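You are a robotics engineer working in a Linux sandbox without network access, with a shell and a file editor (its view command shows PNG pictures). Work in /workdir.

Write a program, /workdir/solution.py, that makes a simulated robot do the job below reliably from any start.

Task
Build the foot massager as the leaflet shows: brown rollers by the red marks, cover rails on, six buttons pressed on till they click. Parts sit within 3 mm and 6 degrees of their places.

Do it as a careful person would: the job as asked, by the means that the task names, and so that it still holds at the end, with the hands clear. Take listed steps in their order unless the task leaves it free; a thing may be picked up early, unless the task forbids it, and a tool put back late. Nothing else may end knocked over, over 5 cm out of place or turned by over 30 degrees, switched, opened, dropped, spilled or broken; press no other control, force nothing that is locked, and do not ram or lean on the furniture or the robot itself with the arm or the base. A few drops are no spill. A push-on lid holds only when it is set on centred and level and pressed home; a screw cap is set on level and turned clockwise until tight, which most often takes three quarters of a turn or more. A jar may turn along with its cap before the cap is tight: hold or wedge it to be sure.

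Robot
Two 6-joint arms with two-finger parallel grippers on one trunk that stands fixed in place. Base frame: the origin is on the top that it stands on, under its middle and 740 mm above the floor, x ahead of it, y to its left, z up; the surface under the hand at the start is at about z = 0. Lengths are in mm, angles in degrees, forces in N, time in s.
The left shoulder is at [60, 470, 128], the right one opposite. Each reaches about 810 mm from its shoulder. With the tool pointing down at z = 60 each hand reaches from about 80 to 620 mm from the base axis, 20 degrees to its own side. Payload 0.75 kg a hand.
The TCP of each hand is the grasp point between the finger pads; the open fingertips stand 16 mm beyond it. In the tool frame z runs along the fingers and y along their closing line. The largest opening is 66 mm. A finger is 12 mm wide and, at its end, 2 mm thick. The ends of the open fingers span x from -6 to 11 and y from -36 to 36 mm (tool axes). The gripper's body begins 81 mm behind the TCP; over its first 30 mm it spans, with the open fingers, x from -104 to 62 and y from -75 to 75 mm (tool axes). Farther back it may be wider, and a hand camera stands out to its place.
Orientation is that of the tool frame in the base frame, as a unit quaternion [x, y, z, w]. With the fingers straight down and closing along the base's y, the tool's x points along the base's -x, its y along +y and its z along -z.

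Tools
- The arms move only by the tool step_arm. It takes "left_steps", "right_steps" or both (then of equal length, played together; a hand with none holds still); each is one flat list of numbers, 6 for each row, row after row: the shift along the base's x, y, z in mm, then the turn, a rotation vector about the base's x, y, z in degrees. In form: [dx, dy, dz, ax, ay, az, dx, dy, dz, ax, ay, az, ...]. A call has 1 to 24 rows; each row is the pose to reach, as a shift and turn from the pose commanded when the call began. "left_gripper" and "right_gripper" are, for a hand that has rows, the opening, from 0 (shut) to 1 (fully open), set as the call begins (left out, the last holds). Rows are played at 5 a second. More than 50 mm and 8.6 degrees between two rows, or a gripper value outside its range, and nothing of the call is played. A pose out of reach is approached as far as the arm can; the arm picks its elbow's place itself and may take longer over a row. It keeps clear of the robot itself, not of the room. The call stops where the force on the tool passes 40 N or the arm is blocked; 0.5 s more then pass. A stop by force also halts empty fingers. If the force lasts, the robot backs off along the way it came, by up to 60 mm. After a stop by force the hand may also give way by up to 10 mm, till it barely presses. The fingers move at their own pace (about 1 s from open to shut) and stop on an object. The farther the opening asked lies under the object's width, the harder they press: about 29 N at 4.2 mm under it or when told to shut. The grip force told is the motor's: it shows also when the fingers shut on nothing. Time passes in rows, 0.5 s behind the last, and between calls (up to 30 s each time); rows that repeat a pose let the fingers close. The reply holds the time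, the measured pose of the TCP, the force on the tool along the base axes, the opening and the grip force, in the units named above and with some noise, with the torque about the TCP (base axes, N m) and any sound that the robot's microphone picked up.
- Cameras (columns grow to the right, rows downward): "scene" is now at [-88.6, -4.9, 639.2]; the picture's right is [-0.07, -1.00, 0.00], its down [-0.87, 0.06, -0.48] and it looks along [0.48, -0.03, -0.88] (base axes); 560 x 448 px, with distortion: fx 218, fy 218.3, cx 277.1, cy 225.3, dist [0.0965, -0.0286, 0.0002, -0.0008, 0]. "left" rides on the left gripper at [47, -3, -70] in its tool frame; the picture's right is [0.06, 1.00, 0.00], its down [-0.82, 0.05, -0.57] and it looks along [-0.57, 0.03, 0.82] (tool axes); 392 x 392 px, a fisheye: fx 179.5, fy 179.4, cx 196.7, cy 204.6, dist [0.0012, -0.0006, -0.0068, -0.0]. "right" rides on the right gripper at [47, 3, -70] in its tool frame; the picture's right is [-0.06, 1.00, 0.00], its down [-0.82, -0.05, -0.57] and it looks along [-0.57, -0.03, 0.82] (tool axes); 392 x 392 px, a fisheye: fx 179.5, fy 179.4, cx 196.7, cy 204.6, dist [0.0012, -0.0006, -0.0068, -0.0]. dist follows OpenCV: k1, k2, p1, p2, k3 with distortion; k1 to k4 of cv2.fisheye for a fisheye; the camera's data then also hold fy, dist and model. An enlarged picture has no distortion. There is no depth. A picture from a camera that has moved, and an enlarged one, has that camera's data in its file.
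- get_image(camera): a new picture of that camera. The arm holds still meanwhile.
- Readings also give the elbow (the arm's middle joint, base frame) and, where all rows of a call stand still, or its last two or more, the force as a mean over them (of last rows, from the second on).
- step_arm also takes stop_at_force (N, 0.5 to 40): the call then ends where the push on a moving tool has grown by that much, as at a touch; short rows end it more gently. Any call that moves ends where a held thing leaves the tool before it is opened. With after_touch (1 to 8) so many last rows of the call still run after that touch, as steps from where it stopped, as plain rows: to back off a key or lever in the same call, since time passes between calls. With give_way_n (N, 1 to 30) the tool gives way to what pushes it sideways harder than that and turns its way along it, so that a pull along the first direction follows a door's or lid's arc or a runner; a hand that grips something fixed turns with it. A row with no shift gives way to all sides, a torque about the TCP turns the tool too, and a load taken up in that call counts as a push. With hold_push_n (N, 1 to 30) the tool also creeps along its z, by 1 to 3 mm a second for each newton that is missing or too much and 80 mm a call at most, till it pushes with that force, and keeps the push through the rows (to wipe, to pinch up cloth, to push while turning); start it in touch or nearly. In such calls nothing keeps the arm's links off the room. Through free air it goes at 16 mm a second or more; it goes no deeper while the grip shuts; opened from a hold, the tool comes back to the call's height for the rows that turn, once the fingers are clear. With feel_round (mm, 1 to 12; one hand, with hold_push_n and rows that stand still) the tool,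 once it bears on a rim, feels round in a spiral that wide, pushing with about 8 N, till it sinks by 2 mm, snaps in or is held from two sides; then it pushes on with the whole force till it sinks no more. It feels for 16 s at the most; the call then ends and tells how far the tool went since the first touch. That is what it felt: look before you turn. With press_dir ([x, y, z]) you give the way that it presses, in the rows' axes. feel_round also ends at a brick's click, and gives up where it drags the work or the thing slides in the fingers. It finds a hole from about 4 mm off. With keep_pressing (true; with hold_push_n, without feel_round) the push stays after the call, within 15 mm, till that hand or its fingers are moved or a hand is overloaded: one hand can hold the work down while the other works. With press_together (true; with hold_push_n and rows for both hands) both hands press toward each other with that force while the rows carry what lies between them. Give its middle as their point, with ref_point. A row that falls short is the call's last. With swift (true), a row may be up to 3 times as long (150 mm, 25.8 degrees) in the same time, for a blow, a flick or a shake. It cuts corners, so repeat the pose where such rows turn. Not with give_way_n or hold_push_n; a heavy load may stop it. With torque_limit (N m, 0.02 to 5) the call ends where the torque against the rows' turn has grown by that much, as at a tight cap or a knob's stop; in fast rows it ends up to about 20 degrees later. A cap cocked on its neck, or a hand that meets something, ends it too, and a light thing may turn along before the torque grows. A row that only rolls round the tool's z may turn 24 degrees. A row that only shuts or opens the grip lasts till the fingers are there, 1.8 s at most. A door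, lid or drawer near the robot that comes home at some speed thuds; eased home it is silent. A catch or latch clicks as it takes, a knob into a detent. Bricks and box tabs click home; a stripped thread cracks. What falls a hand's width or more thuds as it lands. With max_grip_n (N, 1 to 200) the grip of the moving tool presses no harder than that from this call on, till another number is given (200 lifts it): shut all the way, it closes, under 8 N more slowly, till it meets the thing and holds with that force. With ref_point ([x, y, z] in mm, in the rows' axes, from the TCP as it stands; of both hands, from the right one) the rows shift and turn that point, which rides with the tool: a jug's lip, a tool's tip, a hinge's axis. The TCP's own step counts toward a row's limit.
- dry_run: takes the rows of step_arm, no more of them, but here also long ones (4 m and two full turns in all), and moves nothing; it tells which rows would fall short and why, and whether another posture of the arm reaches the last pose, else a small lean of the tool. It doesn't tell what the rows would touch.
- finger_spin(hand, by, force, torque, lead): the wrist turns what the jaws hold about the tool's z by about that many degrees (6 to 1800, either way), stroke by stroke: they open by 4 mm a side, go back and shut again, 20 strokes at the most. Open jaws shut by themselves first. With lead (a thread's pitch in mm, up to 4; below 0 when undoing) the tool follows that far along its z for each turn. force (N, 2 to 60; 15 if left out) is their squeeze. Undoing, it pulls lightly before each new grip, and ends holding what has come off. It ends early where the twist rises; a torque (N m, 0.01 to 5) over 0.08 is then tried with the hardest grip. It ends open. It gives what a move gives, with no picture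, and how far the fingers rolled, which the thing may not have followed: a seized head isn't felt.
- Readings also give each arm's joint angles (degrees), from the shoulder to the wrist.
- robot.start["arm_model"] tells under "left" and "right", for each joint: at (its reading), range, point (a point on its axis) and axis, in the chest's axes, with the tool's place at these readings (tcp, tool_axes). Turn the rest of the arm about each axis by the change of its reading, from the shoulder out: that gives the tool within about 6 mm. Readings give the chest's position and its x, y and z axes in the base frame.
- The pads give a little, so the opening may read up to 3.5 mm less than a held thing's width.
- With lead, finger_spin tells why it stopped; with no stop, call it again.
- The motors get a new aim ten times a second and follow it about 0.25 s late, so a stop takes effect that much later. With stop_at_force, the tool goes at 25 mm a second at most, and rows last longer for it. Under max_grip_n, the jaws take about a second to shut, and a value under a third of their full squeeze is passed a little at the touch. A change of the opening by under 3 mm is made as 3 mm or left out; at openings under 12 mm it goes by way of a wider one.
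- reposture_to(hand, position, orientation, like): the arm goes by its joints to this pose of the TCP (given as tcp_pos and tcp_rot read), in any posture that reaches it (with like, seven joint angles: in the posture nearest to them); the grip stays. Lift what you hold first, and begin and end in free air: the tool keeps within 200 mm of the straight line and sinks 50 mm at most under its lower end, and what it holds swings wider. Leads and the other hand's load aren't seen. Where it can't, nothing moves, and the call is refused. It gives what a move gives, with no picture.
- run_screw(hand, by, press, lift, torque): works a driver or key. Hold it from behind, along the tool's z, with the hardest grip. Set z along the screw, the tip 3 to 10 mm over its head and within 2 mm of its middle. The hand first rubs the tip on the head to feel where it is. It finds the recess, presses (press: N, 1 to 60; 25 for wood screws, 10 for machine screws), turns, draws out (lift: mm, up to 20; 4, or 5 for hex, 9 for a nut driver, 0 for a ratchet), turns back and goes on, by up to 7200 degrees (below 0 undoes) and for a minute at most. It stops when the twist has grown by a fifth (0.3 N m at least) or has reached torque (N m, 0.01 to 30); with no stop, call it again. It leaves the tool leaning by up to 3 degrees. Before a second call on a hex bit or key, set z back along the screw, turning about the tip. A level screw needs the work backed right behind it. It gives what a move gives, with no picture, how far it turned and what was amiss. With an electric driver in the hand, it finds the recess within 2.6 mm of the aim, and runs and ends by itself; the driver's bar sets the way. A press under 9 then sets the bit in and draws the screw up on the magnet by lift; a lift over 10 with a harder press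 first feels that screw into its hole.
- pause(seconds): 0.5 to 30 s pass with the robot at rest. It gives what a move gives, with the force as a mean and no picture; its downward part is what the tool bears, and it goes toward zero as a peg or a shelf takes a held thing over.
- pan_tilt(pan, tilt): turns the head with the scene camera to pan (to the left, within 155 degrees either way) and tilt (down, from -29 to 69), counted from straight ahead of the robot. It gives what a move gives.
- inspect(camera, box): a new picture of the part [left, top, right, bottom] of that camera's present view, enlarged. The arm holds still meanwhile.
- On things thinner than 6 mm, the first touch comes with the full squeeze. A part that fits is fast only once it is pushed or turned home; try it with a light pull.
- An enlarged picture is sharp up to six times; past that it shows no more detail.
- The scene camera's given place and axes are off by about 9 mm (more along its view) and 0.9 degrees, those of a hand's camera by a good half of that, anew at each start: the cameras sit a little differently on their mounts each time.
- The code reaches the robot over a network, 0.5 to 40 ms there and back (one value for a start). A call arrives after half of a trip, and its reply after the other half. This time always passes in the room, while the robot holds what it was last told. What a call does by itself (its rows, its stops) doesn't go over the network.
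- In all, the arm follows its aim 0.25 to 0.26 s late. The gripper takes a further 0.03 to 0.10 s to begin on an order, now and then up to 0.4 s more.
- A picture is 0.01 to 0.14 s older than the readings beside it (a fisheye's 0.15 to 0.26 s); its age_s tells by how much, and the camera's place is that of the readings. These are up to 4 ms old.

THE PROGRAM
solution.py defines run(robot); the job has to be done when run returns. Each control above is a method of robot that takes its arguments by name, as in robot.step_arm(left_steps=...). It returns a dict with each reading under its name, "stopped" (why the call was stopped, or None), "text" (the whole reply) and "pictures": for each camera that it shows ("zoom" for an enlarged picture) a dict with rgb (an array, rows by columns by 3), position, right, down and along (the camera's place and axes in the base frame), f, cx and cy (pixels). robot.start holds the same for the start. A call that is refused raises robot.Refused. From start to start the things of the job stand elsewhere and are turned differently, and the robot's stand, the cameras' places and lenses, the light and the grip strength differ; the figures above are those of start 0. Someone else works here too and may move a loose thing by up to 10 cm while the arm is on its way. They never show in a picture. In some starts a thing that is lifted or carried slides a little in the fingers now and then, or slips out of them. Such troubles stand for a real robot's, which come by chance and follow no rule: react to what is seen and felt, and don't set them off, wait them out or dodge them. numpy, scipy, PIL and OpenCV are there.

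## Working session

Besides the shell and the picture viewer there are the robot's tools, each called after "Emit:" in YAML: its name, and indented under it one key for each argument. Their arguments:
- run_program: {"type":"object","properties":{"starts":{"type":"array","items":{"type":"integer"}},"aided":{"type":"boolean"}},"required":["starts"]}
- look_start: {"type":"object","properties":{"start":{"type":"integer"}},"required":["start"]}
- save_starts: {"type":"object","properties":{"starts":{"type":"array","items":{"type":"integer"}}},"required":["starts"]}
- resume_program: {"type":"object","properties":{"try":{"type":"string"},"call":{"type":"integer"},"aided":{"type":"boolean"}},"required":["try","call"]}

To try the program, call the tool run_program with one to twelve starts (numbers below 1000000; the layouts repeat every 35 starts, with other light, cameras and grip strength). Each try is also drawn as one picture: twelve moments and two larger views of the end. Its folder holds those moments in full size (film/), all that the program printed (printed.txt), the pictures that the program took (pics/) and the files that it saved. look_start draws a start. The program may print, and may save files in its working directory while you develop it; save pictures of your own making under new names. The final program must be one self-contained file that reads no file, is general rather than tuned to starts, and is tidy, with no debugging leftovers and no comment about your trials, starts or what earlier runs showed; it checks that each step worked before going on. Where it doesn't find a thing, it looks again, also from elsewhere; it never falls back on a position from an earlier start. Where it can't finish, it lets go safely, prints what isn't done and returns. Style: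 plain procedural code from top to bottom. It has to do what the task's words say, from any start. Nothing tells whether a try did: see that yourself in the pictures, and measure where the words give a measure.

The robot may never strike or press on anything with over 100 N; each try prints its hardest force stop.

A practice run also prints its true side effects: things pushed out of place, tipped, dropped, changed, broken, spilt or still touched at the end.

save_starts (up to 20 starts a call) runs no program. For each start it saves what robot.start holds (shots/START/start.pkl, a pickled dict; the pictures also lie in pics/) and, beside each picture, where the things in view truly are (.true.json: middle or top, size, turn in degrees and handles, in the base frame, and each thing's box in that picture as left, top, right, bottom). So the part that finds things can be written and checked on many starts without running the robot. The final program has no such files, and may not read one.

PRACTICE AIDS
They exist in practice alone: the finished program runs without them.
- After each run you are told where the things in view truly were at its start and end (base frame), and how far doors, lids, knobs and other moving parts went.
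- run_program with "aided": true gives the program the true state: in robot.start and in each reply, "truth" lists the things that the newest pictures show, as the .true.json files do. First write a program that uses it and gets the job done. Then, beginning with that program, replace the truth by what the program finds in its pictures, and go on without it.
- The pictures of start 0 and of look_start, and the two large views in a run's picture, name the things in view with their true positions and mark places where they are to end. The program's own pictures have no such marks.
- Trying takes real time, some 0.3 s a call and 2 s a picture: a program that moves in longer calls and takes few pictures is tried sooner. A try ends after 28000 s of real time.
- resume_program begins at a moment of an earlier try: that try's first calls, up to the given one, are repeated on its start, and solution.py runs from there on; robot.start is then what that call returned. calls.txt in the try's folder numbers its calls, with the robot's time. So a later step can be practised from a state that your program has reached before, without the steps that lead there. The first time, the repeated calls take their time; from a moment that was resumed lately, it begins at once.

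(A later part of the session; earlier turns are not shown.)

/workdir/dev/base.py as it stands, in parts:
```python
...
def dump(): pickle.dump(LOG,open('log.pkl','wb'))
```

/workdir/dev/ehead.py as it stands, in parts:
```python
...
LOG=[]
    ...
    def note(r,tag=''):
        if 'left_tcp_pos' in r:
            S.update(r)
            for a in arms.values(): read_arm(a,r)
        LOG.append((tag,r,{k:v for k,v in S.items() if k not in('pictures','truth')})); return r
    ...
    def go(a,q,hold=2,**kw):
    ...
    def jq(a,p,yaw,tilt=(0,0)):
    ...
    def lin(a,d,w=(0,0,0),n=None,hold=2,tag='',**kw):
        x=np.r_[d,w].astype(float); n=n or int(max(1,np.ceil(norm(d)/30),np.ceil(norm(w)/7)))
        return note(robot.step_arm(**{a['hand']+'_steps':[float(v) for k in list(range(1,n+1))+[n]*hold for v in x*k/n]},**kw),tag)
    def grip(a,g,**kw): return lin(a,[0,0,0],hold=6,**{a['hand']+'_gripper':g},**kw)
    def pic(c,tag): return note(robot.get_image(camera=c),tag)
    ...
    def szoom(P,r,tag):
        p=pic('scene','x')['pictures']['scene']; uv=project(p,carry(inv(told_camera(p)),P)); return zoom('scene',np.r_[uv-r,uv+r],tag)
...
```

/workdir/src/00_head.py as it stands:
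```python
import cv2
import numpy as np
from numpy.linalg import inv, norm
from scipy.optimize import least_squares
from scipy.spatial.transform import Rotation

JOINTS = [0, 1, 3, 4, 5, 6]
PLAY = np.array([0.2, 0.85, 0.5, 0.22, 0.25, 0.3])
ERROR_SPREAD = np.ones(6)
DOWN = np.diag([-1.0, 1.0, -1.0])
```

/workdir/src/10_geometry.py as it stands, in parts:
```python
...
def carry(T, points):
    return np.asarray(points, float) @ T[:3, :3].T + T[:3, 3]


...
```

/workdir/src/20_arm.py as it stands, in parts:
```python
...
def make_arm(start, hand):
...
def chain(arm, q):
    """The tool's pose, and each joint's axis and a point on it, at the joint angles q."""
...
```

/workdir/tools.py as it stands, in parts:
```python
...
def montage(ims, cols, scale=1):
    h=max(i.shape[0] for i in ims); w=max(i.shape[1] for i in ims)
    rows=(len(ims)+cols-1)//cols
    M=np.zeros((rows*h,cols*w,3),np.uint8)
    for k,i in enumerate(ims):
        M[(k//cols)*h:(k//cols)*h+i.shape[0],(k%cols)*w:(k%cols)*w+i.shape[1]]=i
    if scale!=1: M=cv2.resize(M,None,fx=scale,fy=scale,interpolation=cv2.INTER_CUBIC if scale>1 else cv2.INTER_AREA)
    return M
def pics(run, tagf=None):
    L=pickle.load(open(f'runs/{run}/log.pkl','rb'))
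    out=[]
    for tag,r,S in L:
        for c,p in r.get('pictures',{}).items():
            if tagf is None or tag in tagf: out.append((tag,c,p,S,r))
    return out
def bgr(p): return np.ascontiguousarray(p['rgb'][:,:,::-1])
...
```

View /workdir/v/a.png

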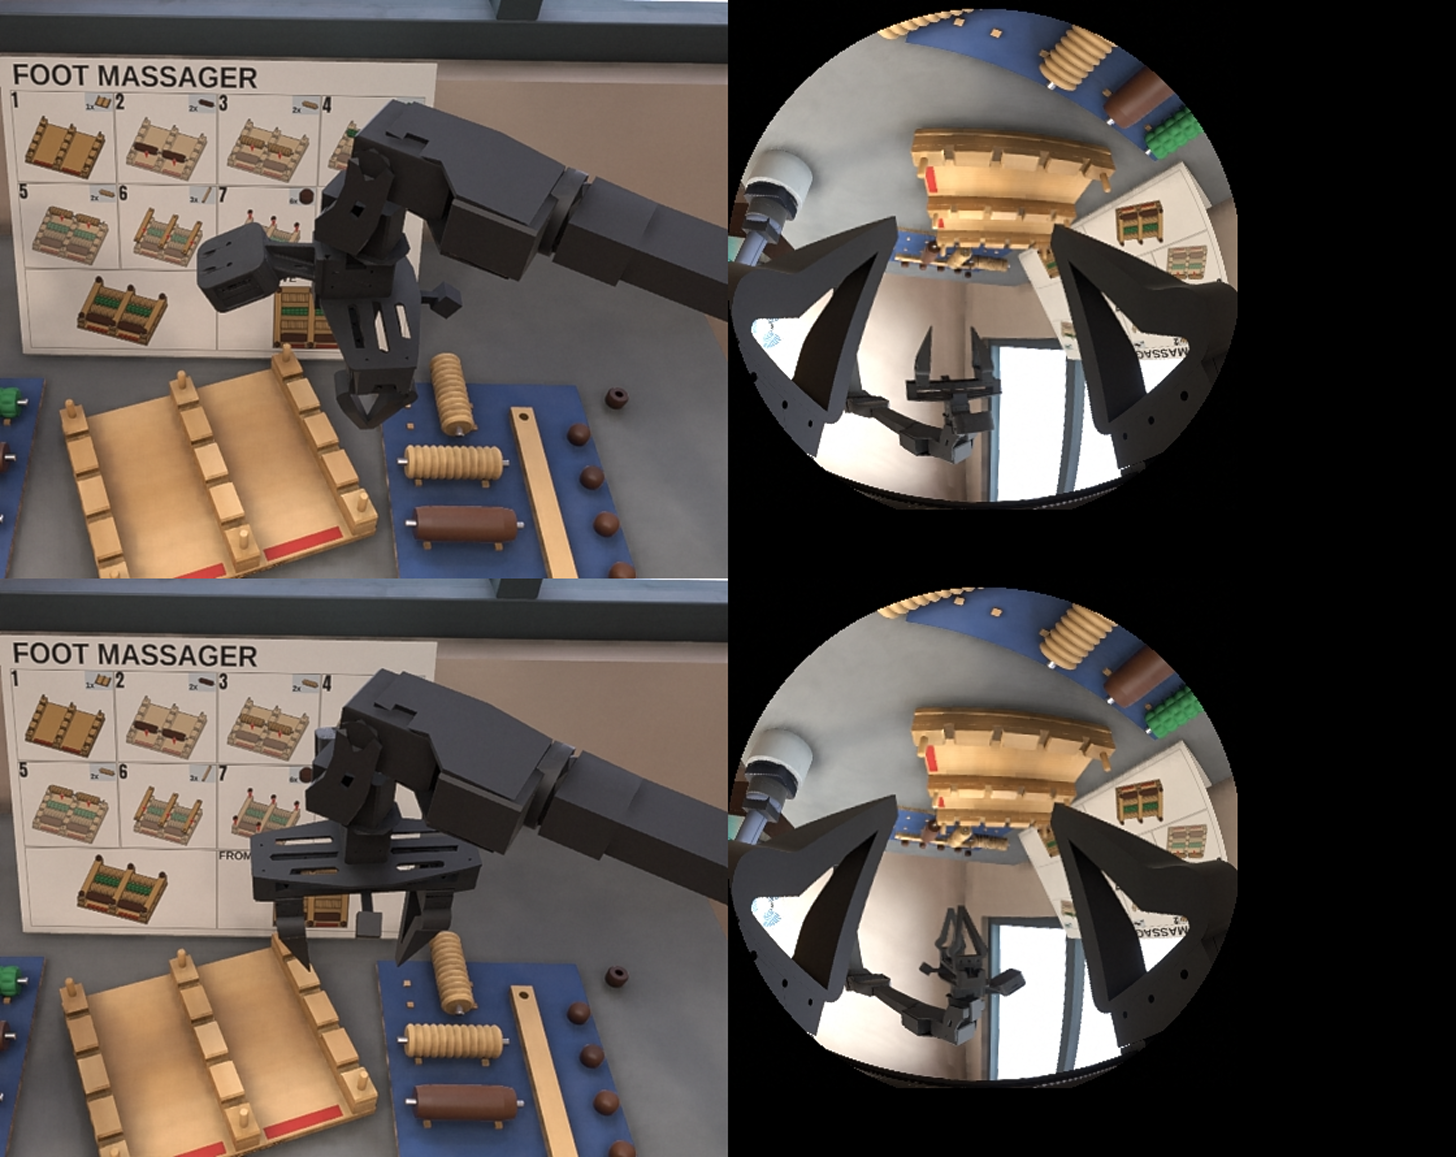

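View /workdir/v/b.png

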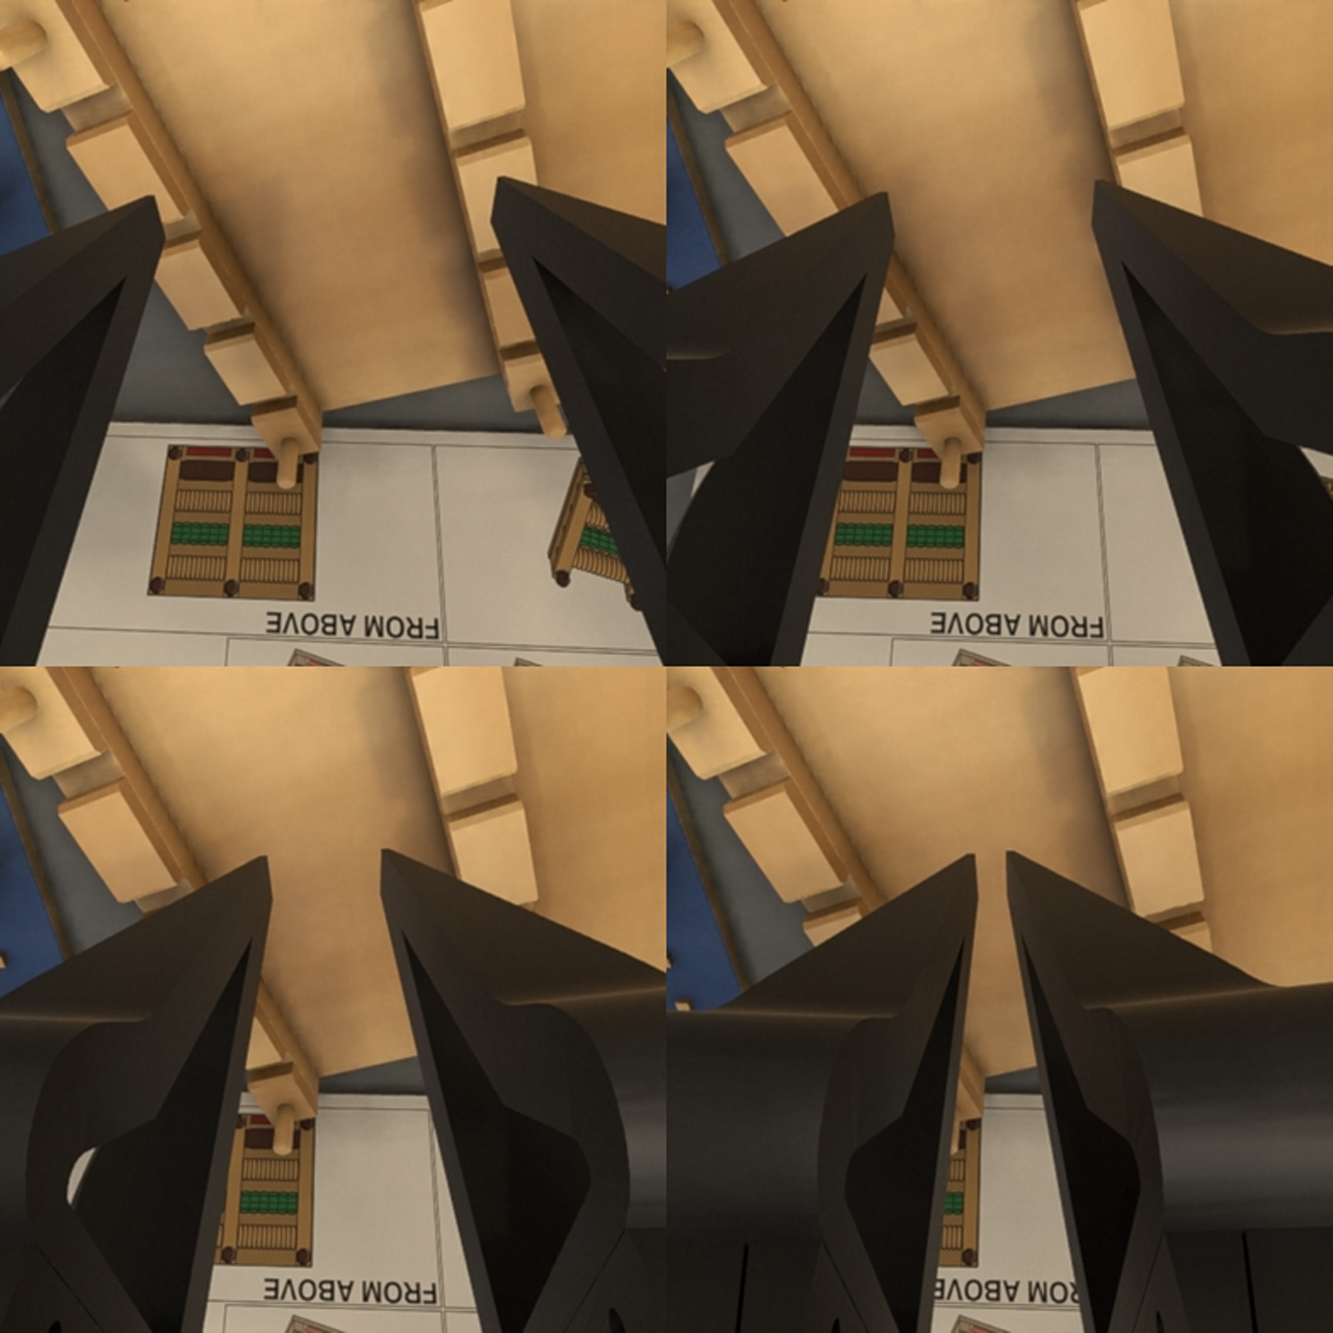

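```bash
cd /workdir && python - <<'E'
from tools import *
P=pics('011_start0')
ims=[cv2.resize(bgr(p),(392,392)) if p['rgb'].shape[1]!=392 else bgr(p) for t,c,p,S,r in P if t.rstrip('s') in('smooth','ribbed','green','rail','button')]
cv2.imwrite('v/a.png',montage(ims,6,.8))
cv2.imwrite('v/b.png',montage([bgr(p) for t,c,p,S,r in P if t in('smooths','ribbeds','greens','rails','buttons')],3,1.1))
E
```

```text
(no output)
```

View /workdir/v/a.png

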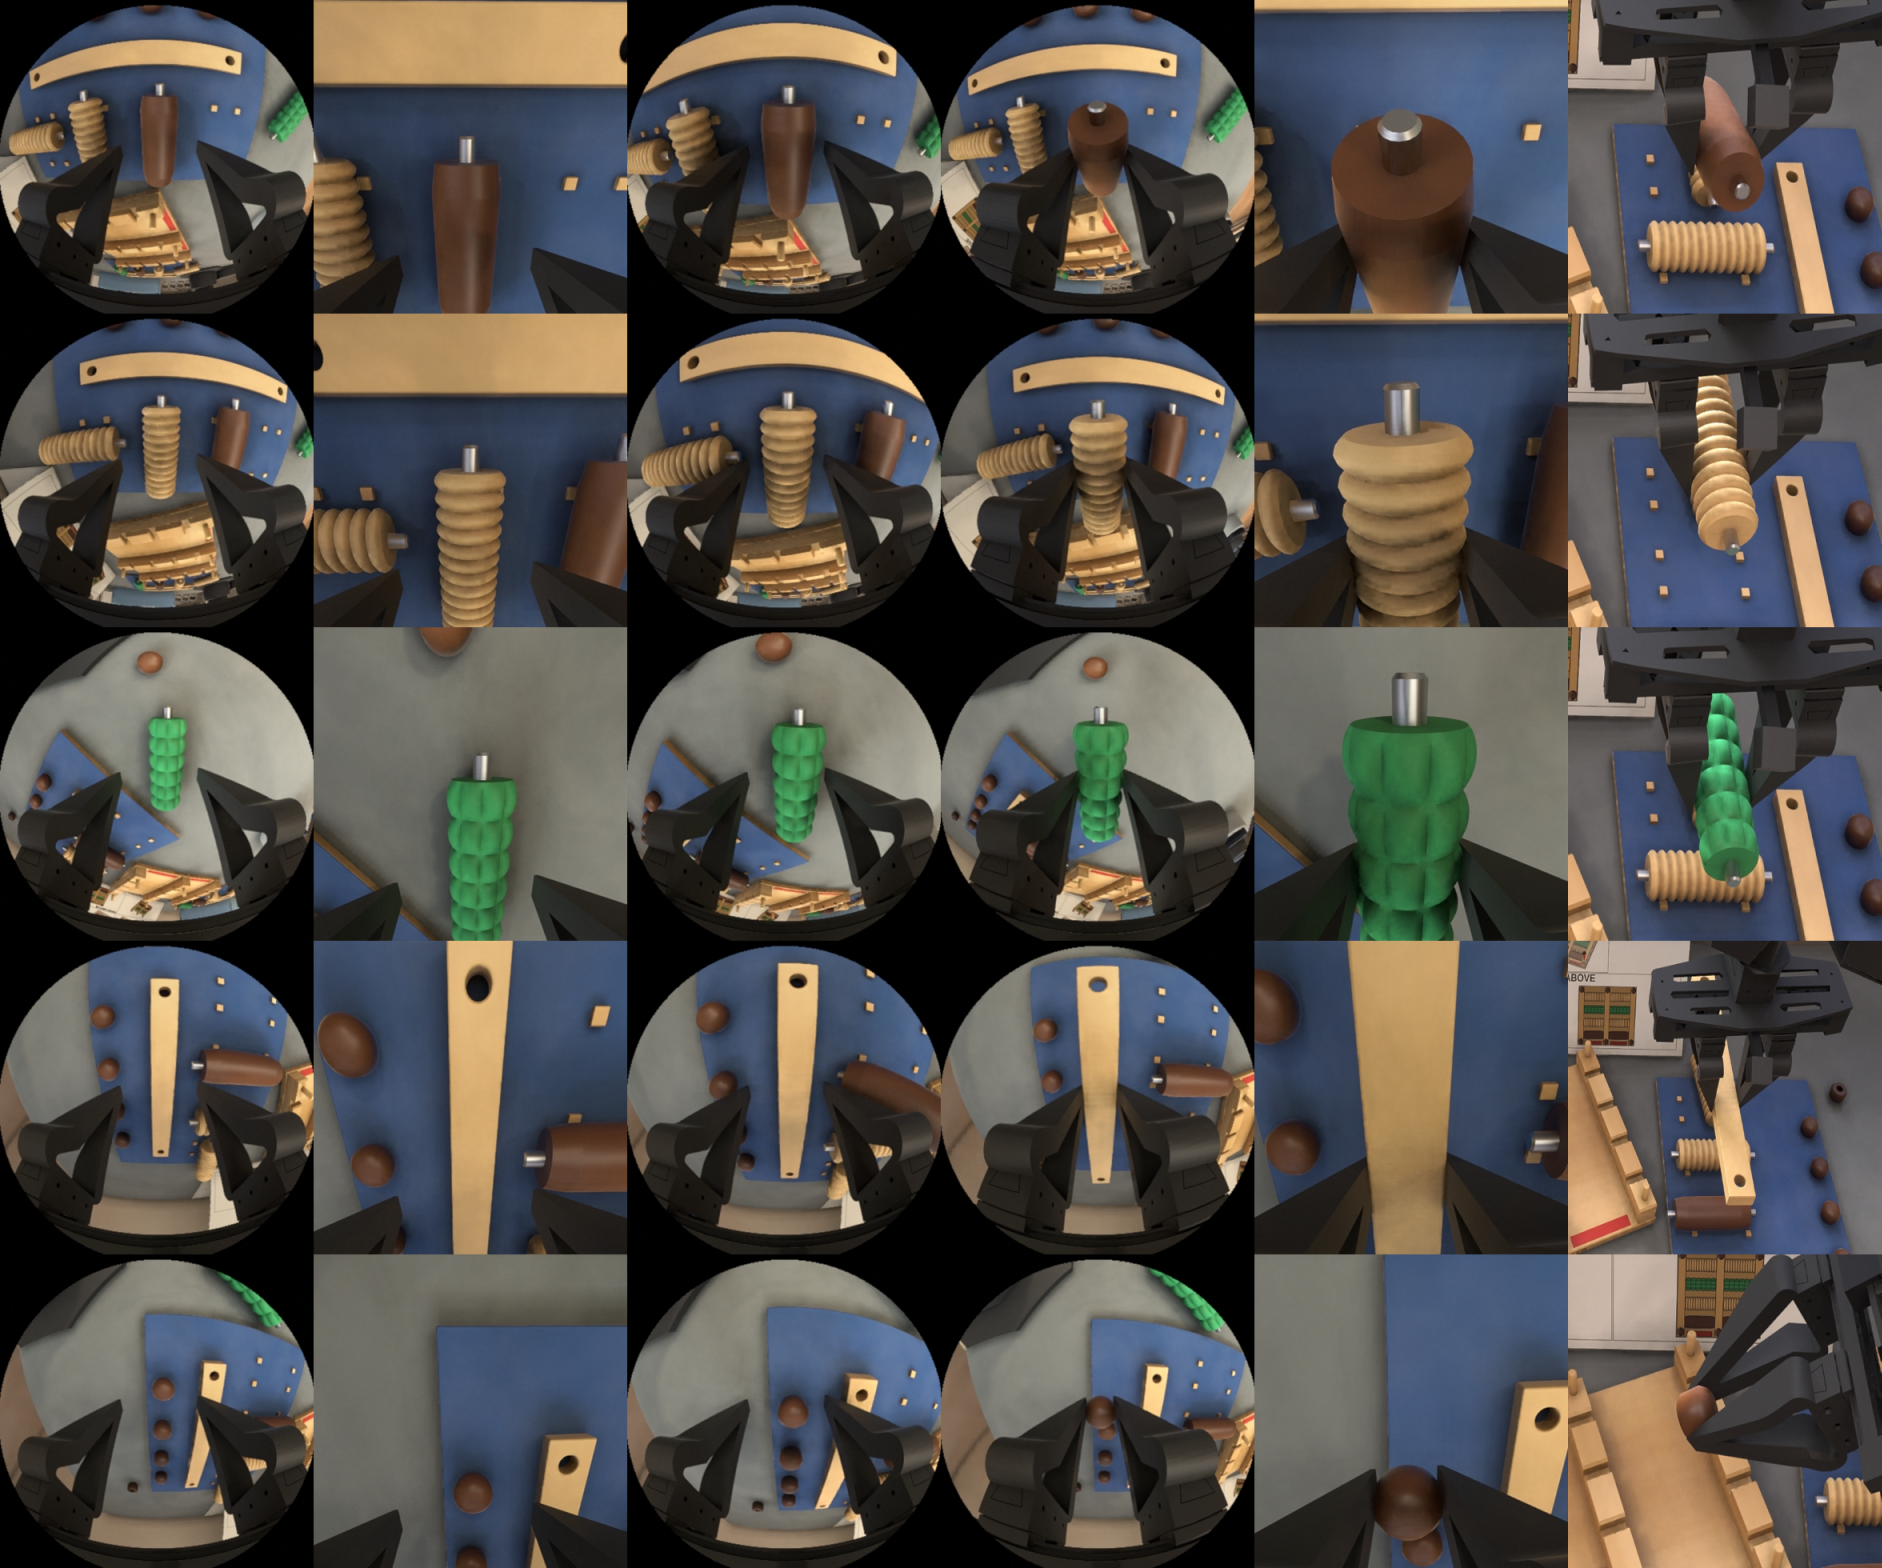

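View /workdir/v/b.png

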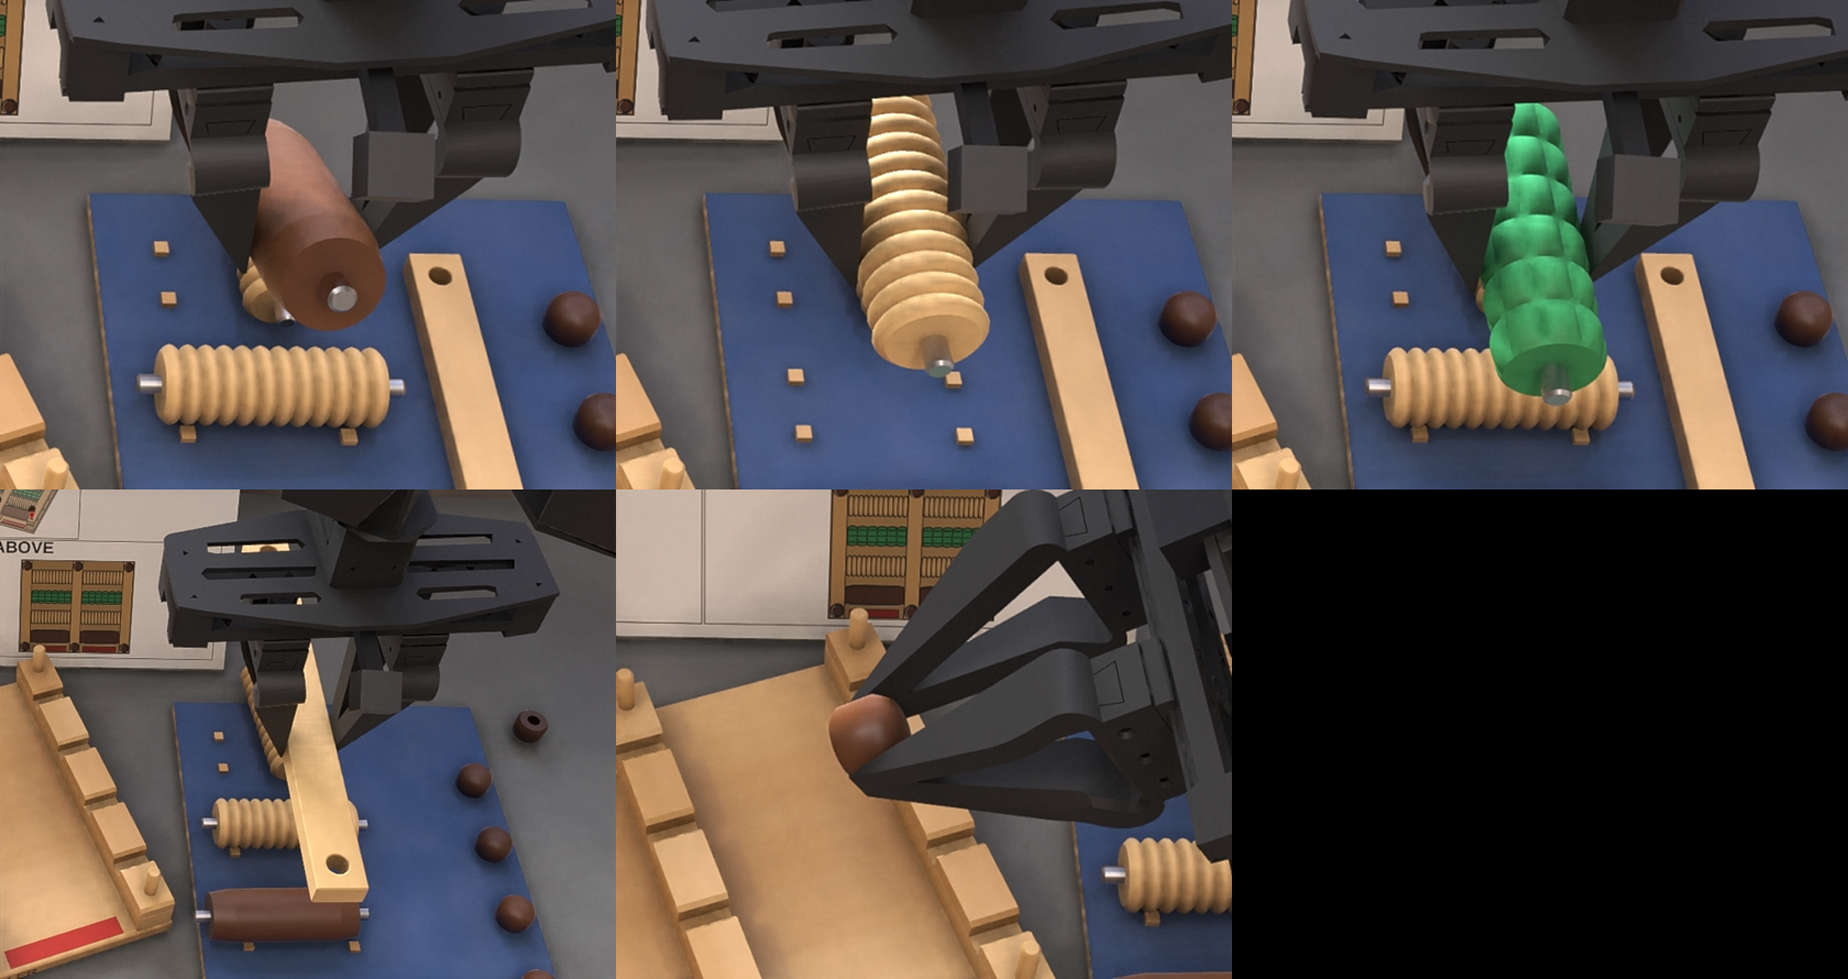

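```bash
cd /workdir
python - <<'E'
from tools import *
P=pics('011_start0')
b=[bgr(p) for t,c,p,S,r in P if t=='buttons'][0][150:300,160:310]
z=[bgr(p) for t,c,p,S,r in P if t=='button' and c=='zoom'][1][242:392,120:270]
r=[bgr(p) for t,c,p,S,r in P if t=='rails'][0][170:320,410:560]
ims=[cv2.resize((255*(i/255)**.7).astype(np.uint8),None,fx=4,fy=4,interpolation=cv2.INTER_CUBIC) for i in(b,z,r)]
cv2.imwrite('v/a.png',montage(ims,3))
print([(t,c) for t,c,p,S,r in pics('005_start0') if t.startswith('part')][:40])
E
cat dev/vis0.py dev/an4b.py; grep -n "90)" v/layouts.txt | grep wooden | head
```

```text
[('part', 'right'), ('partz', 'zoom'), ('part', 'right'), ('partz', 'zoom'), ('part', 'right'), ('partz', 'zoom'), ('part', 'right'), ('partz', 'zoom'), ('part', 'right'), ('partz', 'zoom')]
import numpy as np, cv2
from scipy.spatial.transform import Rotation as Rot
def T_(R=None,p=(0,0,0)):
    T=np.eye(4)
    if R is not None: T[:3,:3]=R
    T[:3,3]=p
    return T
def Rz(a): return Rot.from_euler('z', a, degrees=True).as_matrix()
def rv(v): return Rot.from_rotvec(v, degrees=True).as_matrix()
def vr(R): return Rot.from_matrix(R).as_rotvec(degrees=True)
inv=np.linalg.inv
def app(T,P): return np.asarray(P)@T[:3,:3].T+T[:3,3]
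def campose(p):
    R=np.stack([p['right'],p['down'],p['along']],1); U,_,V=np.linalg.svd(R)
    return T_(U@V,p['position'])
def project(p,X):
    x,y,z=X[...,0],X[...,1],X[...,2]
    m=p.get('model')
    if m=='fisheye':
        r=np.hypot(x,y)+1e-9; t=np.arctan2(r,z); k=p['dist']; t2=t*t
        s=t*(1+t2*(k[0]+t2*(k[1]+t2*(k[2]+t2*k[3]))))/r
        a,b=x*s,y*s
    else:
        z=np.maximum(z,1e-3); a,b=x/z,y/z
        if m=='radial':
            k1,k2,p1,p2,k3=p['dist']; r2=a*a+b*b; s=1+r2*(k1+r2*(k2+r2*k3))
            a,b=a*s+2*p1*a*b+p2*(r2+2*a*a), b*s+p1*(r2+2*b*b)+2*p2*a*b
    return np.stack([p['cx']+p['f']*a,p['cy']+p.get('fy',p['f'])*b],-1)
def draw(p,uv,scale=3,col=(0,255,0),im=None):
    if im is None: im=cv2.resize(np.ascontiguousarray(p['rgb'][:,:,::-1]),None,fx=scale,fy=scale,interpolation=cv2.INTER_CUBIC)
    for u,v in uv:
        if abs(u)<5000 and abs(v)<5000: cv2.circle(im,(int(((u+.5)*scale-.5)*16),int(((v+.5)*scale-.5)*16)),12,col,-1,cv2.LINE_AA,4)
    return im
import pickle,sys
for f in('00_head','10_geometry','20_arm'): exec(open(f'src/{f}.py').read())
np.set_printoptions(suppress=True,linewidth=200,precision=2)
D=pickle.load(open('v/cal.pkl','rb'))
def feats(a,q):
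    T,ax,pt=chain(a,q)
    coms=[(pt[1]+pt[2])/2,(pt[2]+pt[4])/2,(pt[4]+T[:3,3])/2]; m=[.8,.9,.9]; first=[1,2,4]
    tau=np.zeros(6)
    for j in range(6):
        for c,mm,fj in zip(coms,m,first):
            if j<=max(fj,3 if fj==2 else fj): tau[j]+=ax[j]@np.cross((c-pt[j])/1000,[0,0,-9.81*mm])
    return tau
def run(kind,verbose=False):
  allr=[]
  for s,(st,F,o) in D.items():
    for h in('left','right'):
        a=make_arm(st,h); obs=[]
        for hh,T,Cr,S,sc,e,n in o:
            if hh==h and sc>.33:
                read_arm(a,S); M=inv(a['read'])@Cr; obs.append((a['q'].copy(),T,Cr,feats(a,a['q']),M))
        M=np.mean([x[4] for x in obs],0); M[:3,:3]=nearest_rotation(M[:3,:3])
        obs=[(solve_joints(a,Cr@inv(M),q),T,Cr,tau) for q,T,Cr,tau,_ in obs]
        def res(x):
            r=[]; Fx=nudged(F,[x[0],x[1],0,0,0,x[2]]); Mx=nudged(M,x[3:9])
            for q,T,Cr,tau in obs:
                dq=x[9:15].copy()
                if 'sag' in kind: dq=dq+x[15:21]*tau
                if 'scale' in kind: dq=dq+x[21:27]*(q-[40,10,90,0,70,0])/57
                if 'sign' in kind: dq=dq+x[27:33]*np.tanh(tau*20)
                B=nudged(np.eye(4),x[33:39]) if 'base' in kind else np.eye(4)
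                C=B@chain(a,q+dq)[0]@Mx; g=gap(Fx@inv(T)@pose(p=[0,0,100]),C@pose(p=[0,0,100])); r.append(g*[1,1,1,3,3,3])
            return np.r_[np.concatenate(r),x[:3]*1,x[3:6]/10,x[6:9]/1,x[9:15]/5,x[15:33]/3,x[33:]/5]
        r=least_squares(res,np.zeros(39),loss='soft_l1',f_scale=.7); e=r.fun[:6*len(obs)].reshape(-1,6)/[1,1,1,3,3,3]; allr.append(e)
        if verbose: print(s,h,'mount',r.x[3:9],'off',r.x[9:15],'sag',r.x[15:21],'rms',np.sqrt((e**2).mean(0)))
  e=np.concatenate(allr); print(kind,'rms',np.sqrt((e**2).mean(0)),'med',np.median(np.abs(e),0))
run('');run('sag',True);run('sag scale');run('sag sign');run('sag base')
42:   wooden  (101,-320,9|-135,0) (279,-362,12|-29,27) (336,-397,10|167,90) (380,-333,17|-90,0)
119:   wooden  (163,-378,10|-85,90) (276,-431,9|-46,180) (330,-383,17|-90,0) (380,-383,17|-90,0)
```

View /workdir/v/a.png

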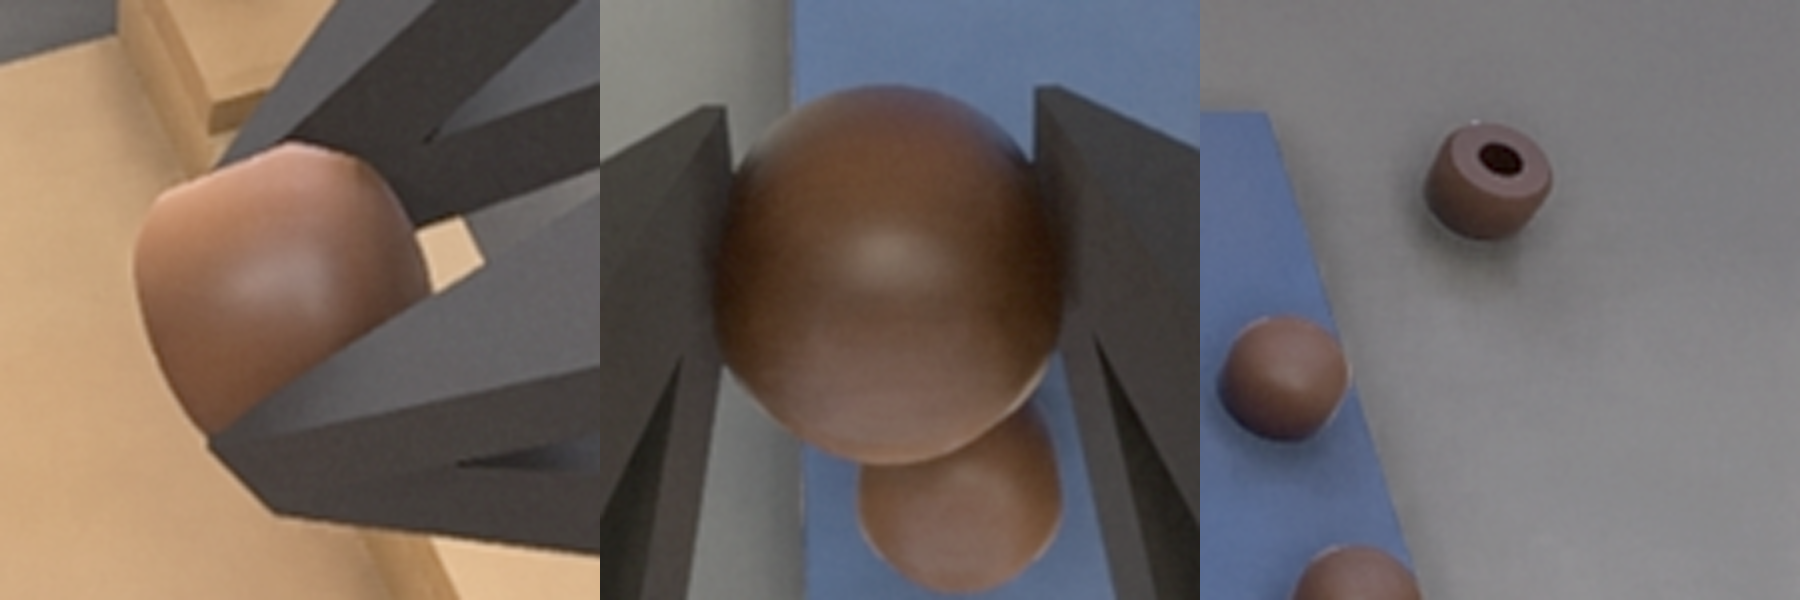

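```bash
cd /workdir && cat > dev/e6.py <<'E'
    note(robot.pan_tilt(pan=0,tilt=25))
    def side(tag,r,rolls,along=0):
        for roll in rolls:
            q=np.array([76,-5,35,0,50,roll],float); go(R,q); T=chain(R,R['q'])[0]; print(tag,T[:3,3].round(),T[:3,2].round(2))
            szoom(carry(T,[0,0,along]),r,tag)
    side('f',47,(0,90,180),-15); side('g',110,(0,90),-70)
    note(robot.pan_tilt(pan=0,tilt=25))
    for name,p,yaw,z in(('smooth',[273,-197],90,29),('ribbed',[339,-199],90,29),('green',[103,-248],50,22),('rail',[305,-281],0,25),('button',[230,-333],0,28)):
        go(R,jq(R,p+[120],yaw)); grip(R,.7)
        q=jq(R,p+[z+40],yaw); go(R,q); go(R,q)
        q=jq(R,p+[z],yaw); go(R,q); go(R,q); pic('right',name)
        grip(R,0); print(name,S['right_opening'],S['right_finger_force'],S['right_tcp_pos']); pic('right',name)
        lin(R,[0,0,10]); pic('right',name)
        lin(R,[0,0,40]); pic('right',name); note(robot.pause(seconds=10)); pic('right',name)
        lin(R,[0,0,100])
        side(name+'s',{'rail':100,'button':47}.get(name,52),(0,60,90,120),10); pic('right',name)
        go(R,jq(R,p+[120],yaw)); go(R,jq(R,p+[z+3],yaw)); grip(R,.85); lin(R,[0,0,100])
    pickle.dump(LOG,open('log.pkl','wb'))
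E
cat src/00_head.py src/10_geometry.py src/20_arm.py dev/ehead.py dev/e6.py > solution.py
python - <<'E'
import pickle
for f in('00_head','10_geometry','20_arm'): exec(open(f'src/{f}.py').read())
st=pickle.load(open('shots/0/start.pkl','rb')); a=make_arm(st,'right'); print(a['range'])
T,ax,pt=chain(a,np.array([76,-5,35,0,50,0.])); print(T.round(2),pt.round())
E
```

```text
[[-175.  175.]
 [-104.   70.]
 [   2.  178.]
 [-175.  175.]
 [-105.  126.]
 [-175.  175.]]
[[ 4.0000e-02 -9.7000e-01  2.4000e-01  1.5186e+02]
 [ 1.7000e-01  2.4000e-01  9.6000e-01 -1.0136e+02]
 [-9.8000e-01  0.0000e+00  1.7000e-01  7.2664e+02]
 [ 0.0000e+00  0.0000e+00  0.0000e+00  1.0000e+00]] [[  60. -470.   80.]
 [  60. -470.  128.]
 [  68. -438.  432.]
 [  92. -341.  605.]
 [ 104. -292.  692.]
 [ 129. -192.  710.]]
```

```bash
cd /workdir && python - <<'E'
import pickle
for f in('00_head','10_geometry','20_arm'): exec(open(f'src/{f}.py').read())
st=pickle.load(open('shots/0/start.pkl','rb')); a=make_arm(st,'right')
for q in([76,10,45,0,35,0.],[76,0,62,0,30,0],[78,2,55,0,33,0]):
    T,ax,pt=chain(a,np.array(q,float)); print(T[:3,3].round(),T[:3,2].round(2))
E
sed -i 's/\[76,-5,35,0,50,roll\]/[78,2,55,0,33,roll]/; s/tilt=25/tilt=15/g' dev/e6.py
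cat src/00_head.py src/10_geometry.py src/20_arm.py dev/ehead.py dev/e6.py > solution.py
```

```text
[195.  70. 585.] [0.24 0.97 0.  ]
[187.  39. 562.] [ 0.24  0.97 -0.03]
[168.  40. 589.] [0.21 0.98 0.  ]
```

Emit:
run_program:
  starts: [0]
  aided: true

```text
start 0: the program ran to its end; ended at 267 s after 188 calls; force stops 0; side effects: none; picture: runs/012_start0/film.png
truly, at the start (base frame, mm): roller frame middle [329.0, 29.0, 29.0], turned -70.0 degrees; smooth foot roller middle [335.0, 267.0, 23.0], turned -89.0 degrees; ribbed foot roller middle [174.0, 251.0, 23.0], turned -140.0 degrees; knobbed foot roller middle [401.0, 269.0, 23.0], turned -89.0 degrees; ribbed foot roller middle [269.0, 266.0, 23.0], turned -89.0 degrees; smooth foot roller middle [273.0, -200.0, 23.0], turned -90.0 degrees; ribbed foot roller middle [423.0, -211.0, 23.0], turned -179.0 degrees; knobbed foot roller middle [103.0, -248.0, 16.0], turned 50.0 degrees; ribbed foot roller middle [339.0, -200.0, 23.0], turned -90.0 degrees; cover rail middle [300.0, 348.0, 14.0], turned -89.0 degrees; cover rail middle [298.0, 399.0, 14.0], turned -89.0 degrees; cover rail middle [305.0, -281.0, 14.0], turned -90.0 degrees; wooden button middle [53.0, -329.0, 9.0], turned 169.0 degrees; wooden button middle [230.0, -333.0, 17.0], turned -90.0 degrees; wooden button middle [280.0, -333.0, 17.0], turned -90.0 degrees; wooden button middle [330.0, -333.0, 17.0], turned -90.0 degrees
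truly, at the end (base frame, mm): roller frame middle [329.0, 29.0, 29.0], turned -70.0 degrees; smooth foot roller middle [335.0, 267.0, 23.0], turned -89.0 degrees; ribbed foot roller middle [174.0, 251.0, 23.0], turned -140.0 degrees; knobbed foot roller middle [401.0, 269.0, 23.0], turned -89.0 degrees; ribbed foot roller middle [269.0, 266.0, 23.0], turned -89.0 degrees; smooth foot roller middle [272.0, -201.0, 23.0], turned -89.0 degrees; ribbed foot roller middle [424.0, -211.0, 23.0], turned -179.0 degrees; knobbed foot roller middle [109.0, -255.0, 16.0], turned 53.0 degrees; ribbed foot roller middle [338.0, -203.0, 24.0], turned -88.0 degrees; cover rail middle [300.0, 348.0, 14.0], turned -89.0 degrees; cover rail middle [298.0, 399.0, 14.0], turned -89.0 degrees; cover rail middle [306.0, -286.0, 14.0], turned -87.0 degrees; wooden button middle [53.0, -329.0, 9.0], turned 169.0 degrees; wooden button middle [231.0, -338.0, 17.0], turned -94.0 degrees; wooden button middle [280.0, -333.0, 17.0], turned -90.0 degrees; wooden button middle [330.0, -333.0, 17.0], turned -90.0 degrees
f [166.  43. 582.] [ 0.2   0.98 -0.01]
f [170.  40. 590.] [ 0.24  0.97 -0.02]
f [169.  40. 591.] [ 0.22  0.98 -0.02]
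g [170.  41. 587.] [ 0.2   0.98 -0.04]
g [169.  43. 588.] [ 0.24  0.97 -0.02]
smooth 29.4 28.9 [272.1, -197.7, 28.3]
smooths [171.  46. 591.] [ 0.23  0.97 -0.  ]
smooths [171.  48. 584.] [ 0.24  0.97 -0.02]
smooths [168.  40. 590.] [ 0.23  0.97 -0.01]
smooths [168.  40. 589.] [ 0.23  0.97 -0.  ]
ribbed 29.4 29.0 [337.7, -199.5, 27.5]
ribbeds [172.  54. 580.] [ 0.24  0.97 -0.02]
ribbeds [170.  42. 592.] [ 0.25  0.97 -0.02]
ribbeds [166.  38. 594.] [0.23 0.97 0.  ]
ribbeds [169.  39. 591.] [ 0.23  0.97 -0.  ]
green 29.9 28.9 [103.4, -248.4, 20.5]
greens [169.  48. 586.] [ 0.2   0.98 -0.  ]
greens [171.  48. 583.] [ 0.24  0.97 -0.02]
greens [168.  42. 591.] [ 0.22  0.98 -0.  ]
greens [168.  39. 589.] [ 0.23  0.97 -0.01]
rail 20.8 29.5 [303.4, -278.1, 24.2]
rails [174.  45. 589.] [ 0.19  0.98 -0.01]
rails [168.  47. 587.] [ 0.24  0.97 -0.01]
rails [168.  42. 589.] [ 0.22  0.98 -0.01]
rails [170.  40. 588.] [ 0.23  0.97 -0.01]
button 19.8 28.5 [229.5, -333.4, 26.8]
buttons [171.  47. 589.] [ 0.19  0.98 -0.01]
buttons [170.  47. 583.] [ 0.23  0.97 -0.02]
buttons [168.  40. 589.] [ 0.23  0.97 -0.  ]
buttons [168.  40. 590.] [ 0.22  0.98 -0.  ]
```

```bash
cd /workdir && python - <<'E'
from tools import *
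P=pics('012_start0')
G=lambda i:(255*(i/255)**.75).astype(np.uint8)
cv2.imwrite('v/a.png',montage([G(bgr(p)) for t,c,p,S,r in P if t in('f','g')]+[G(bgr(p)) for t,c,p,S,r in P if t=='buttons'],3,1))
cv2.imwrite('v/b.png',montage([bgr(p)[60:300,120:280] for t,c,p,S,r in P if t in('smooth','ribbed')],12,1))
cv2.imwrite('v/c.png',montage([G(bgr(p)) for t,c,p,S,r in P if t in('smooths','ribbeds','greens','rails')][2::4],2,1.3))
E
```

```text
(no output)
```

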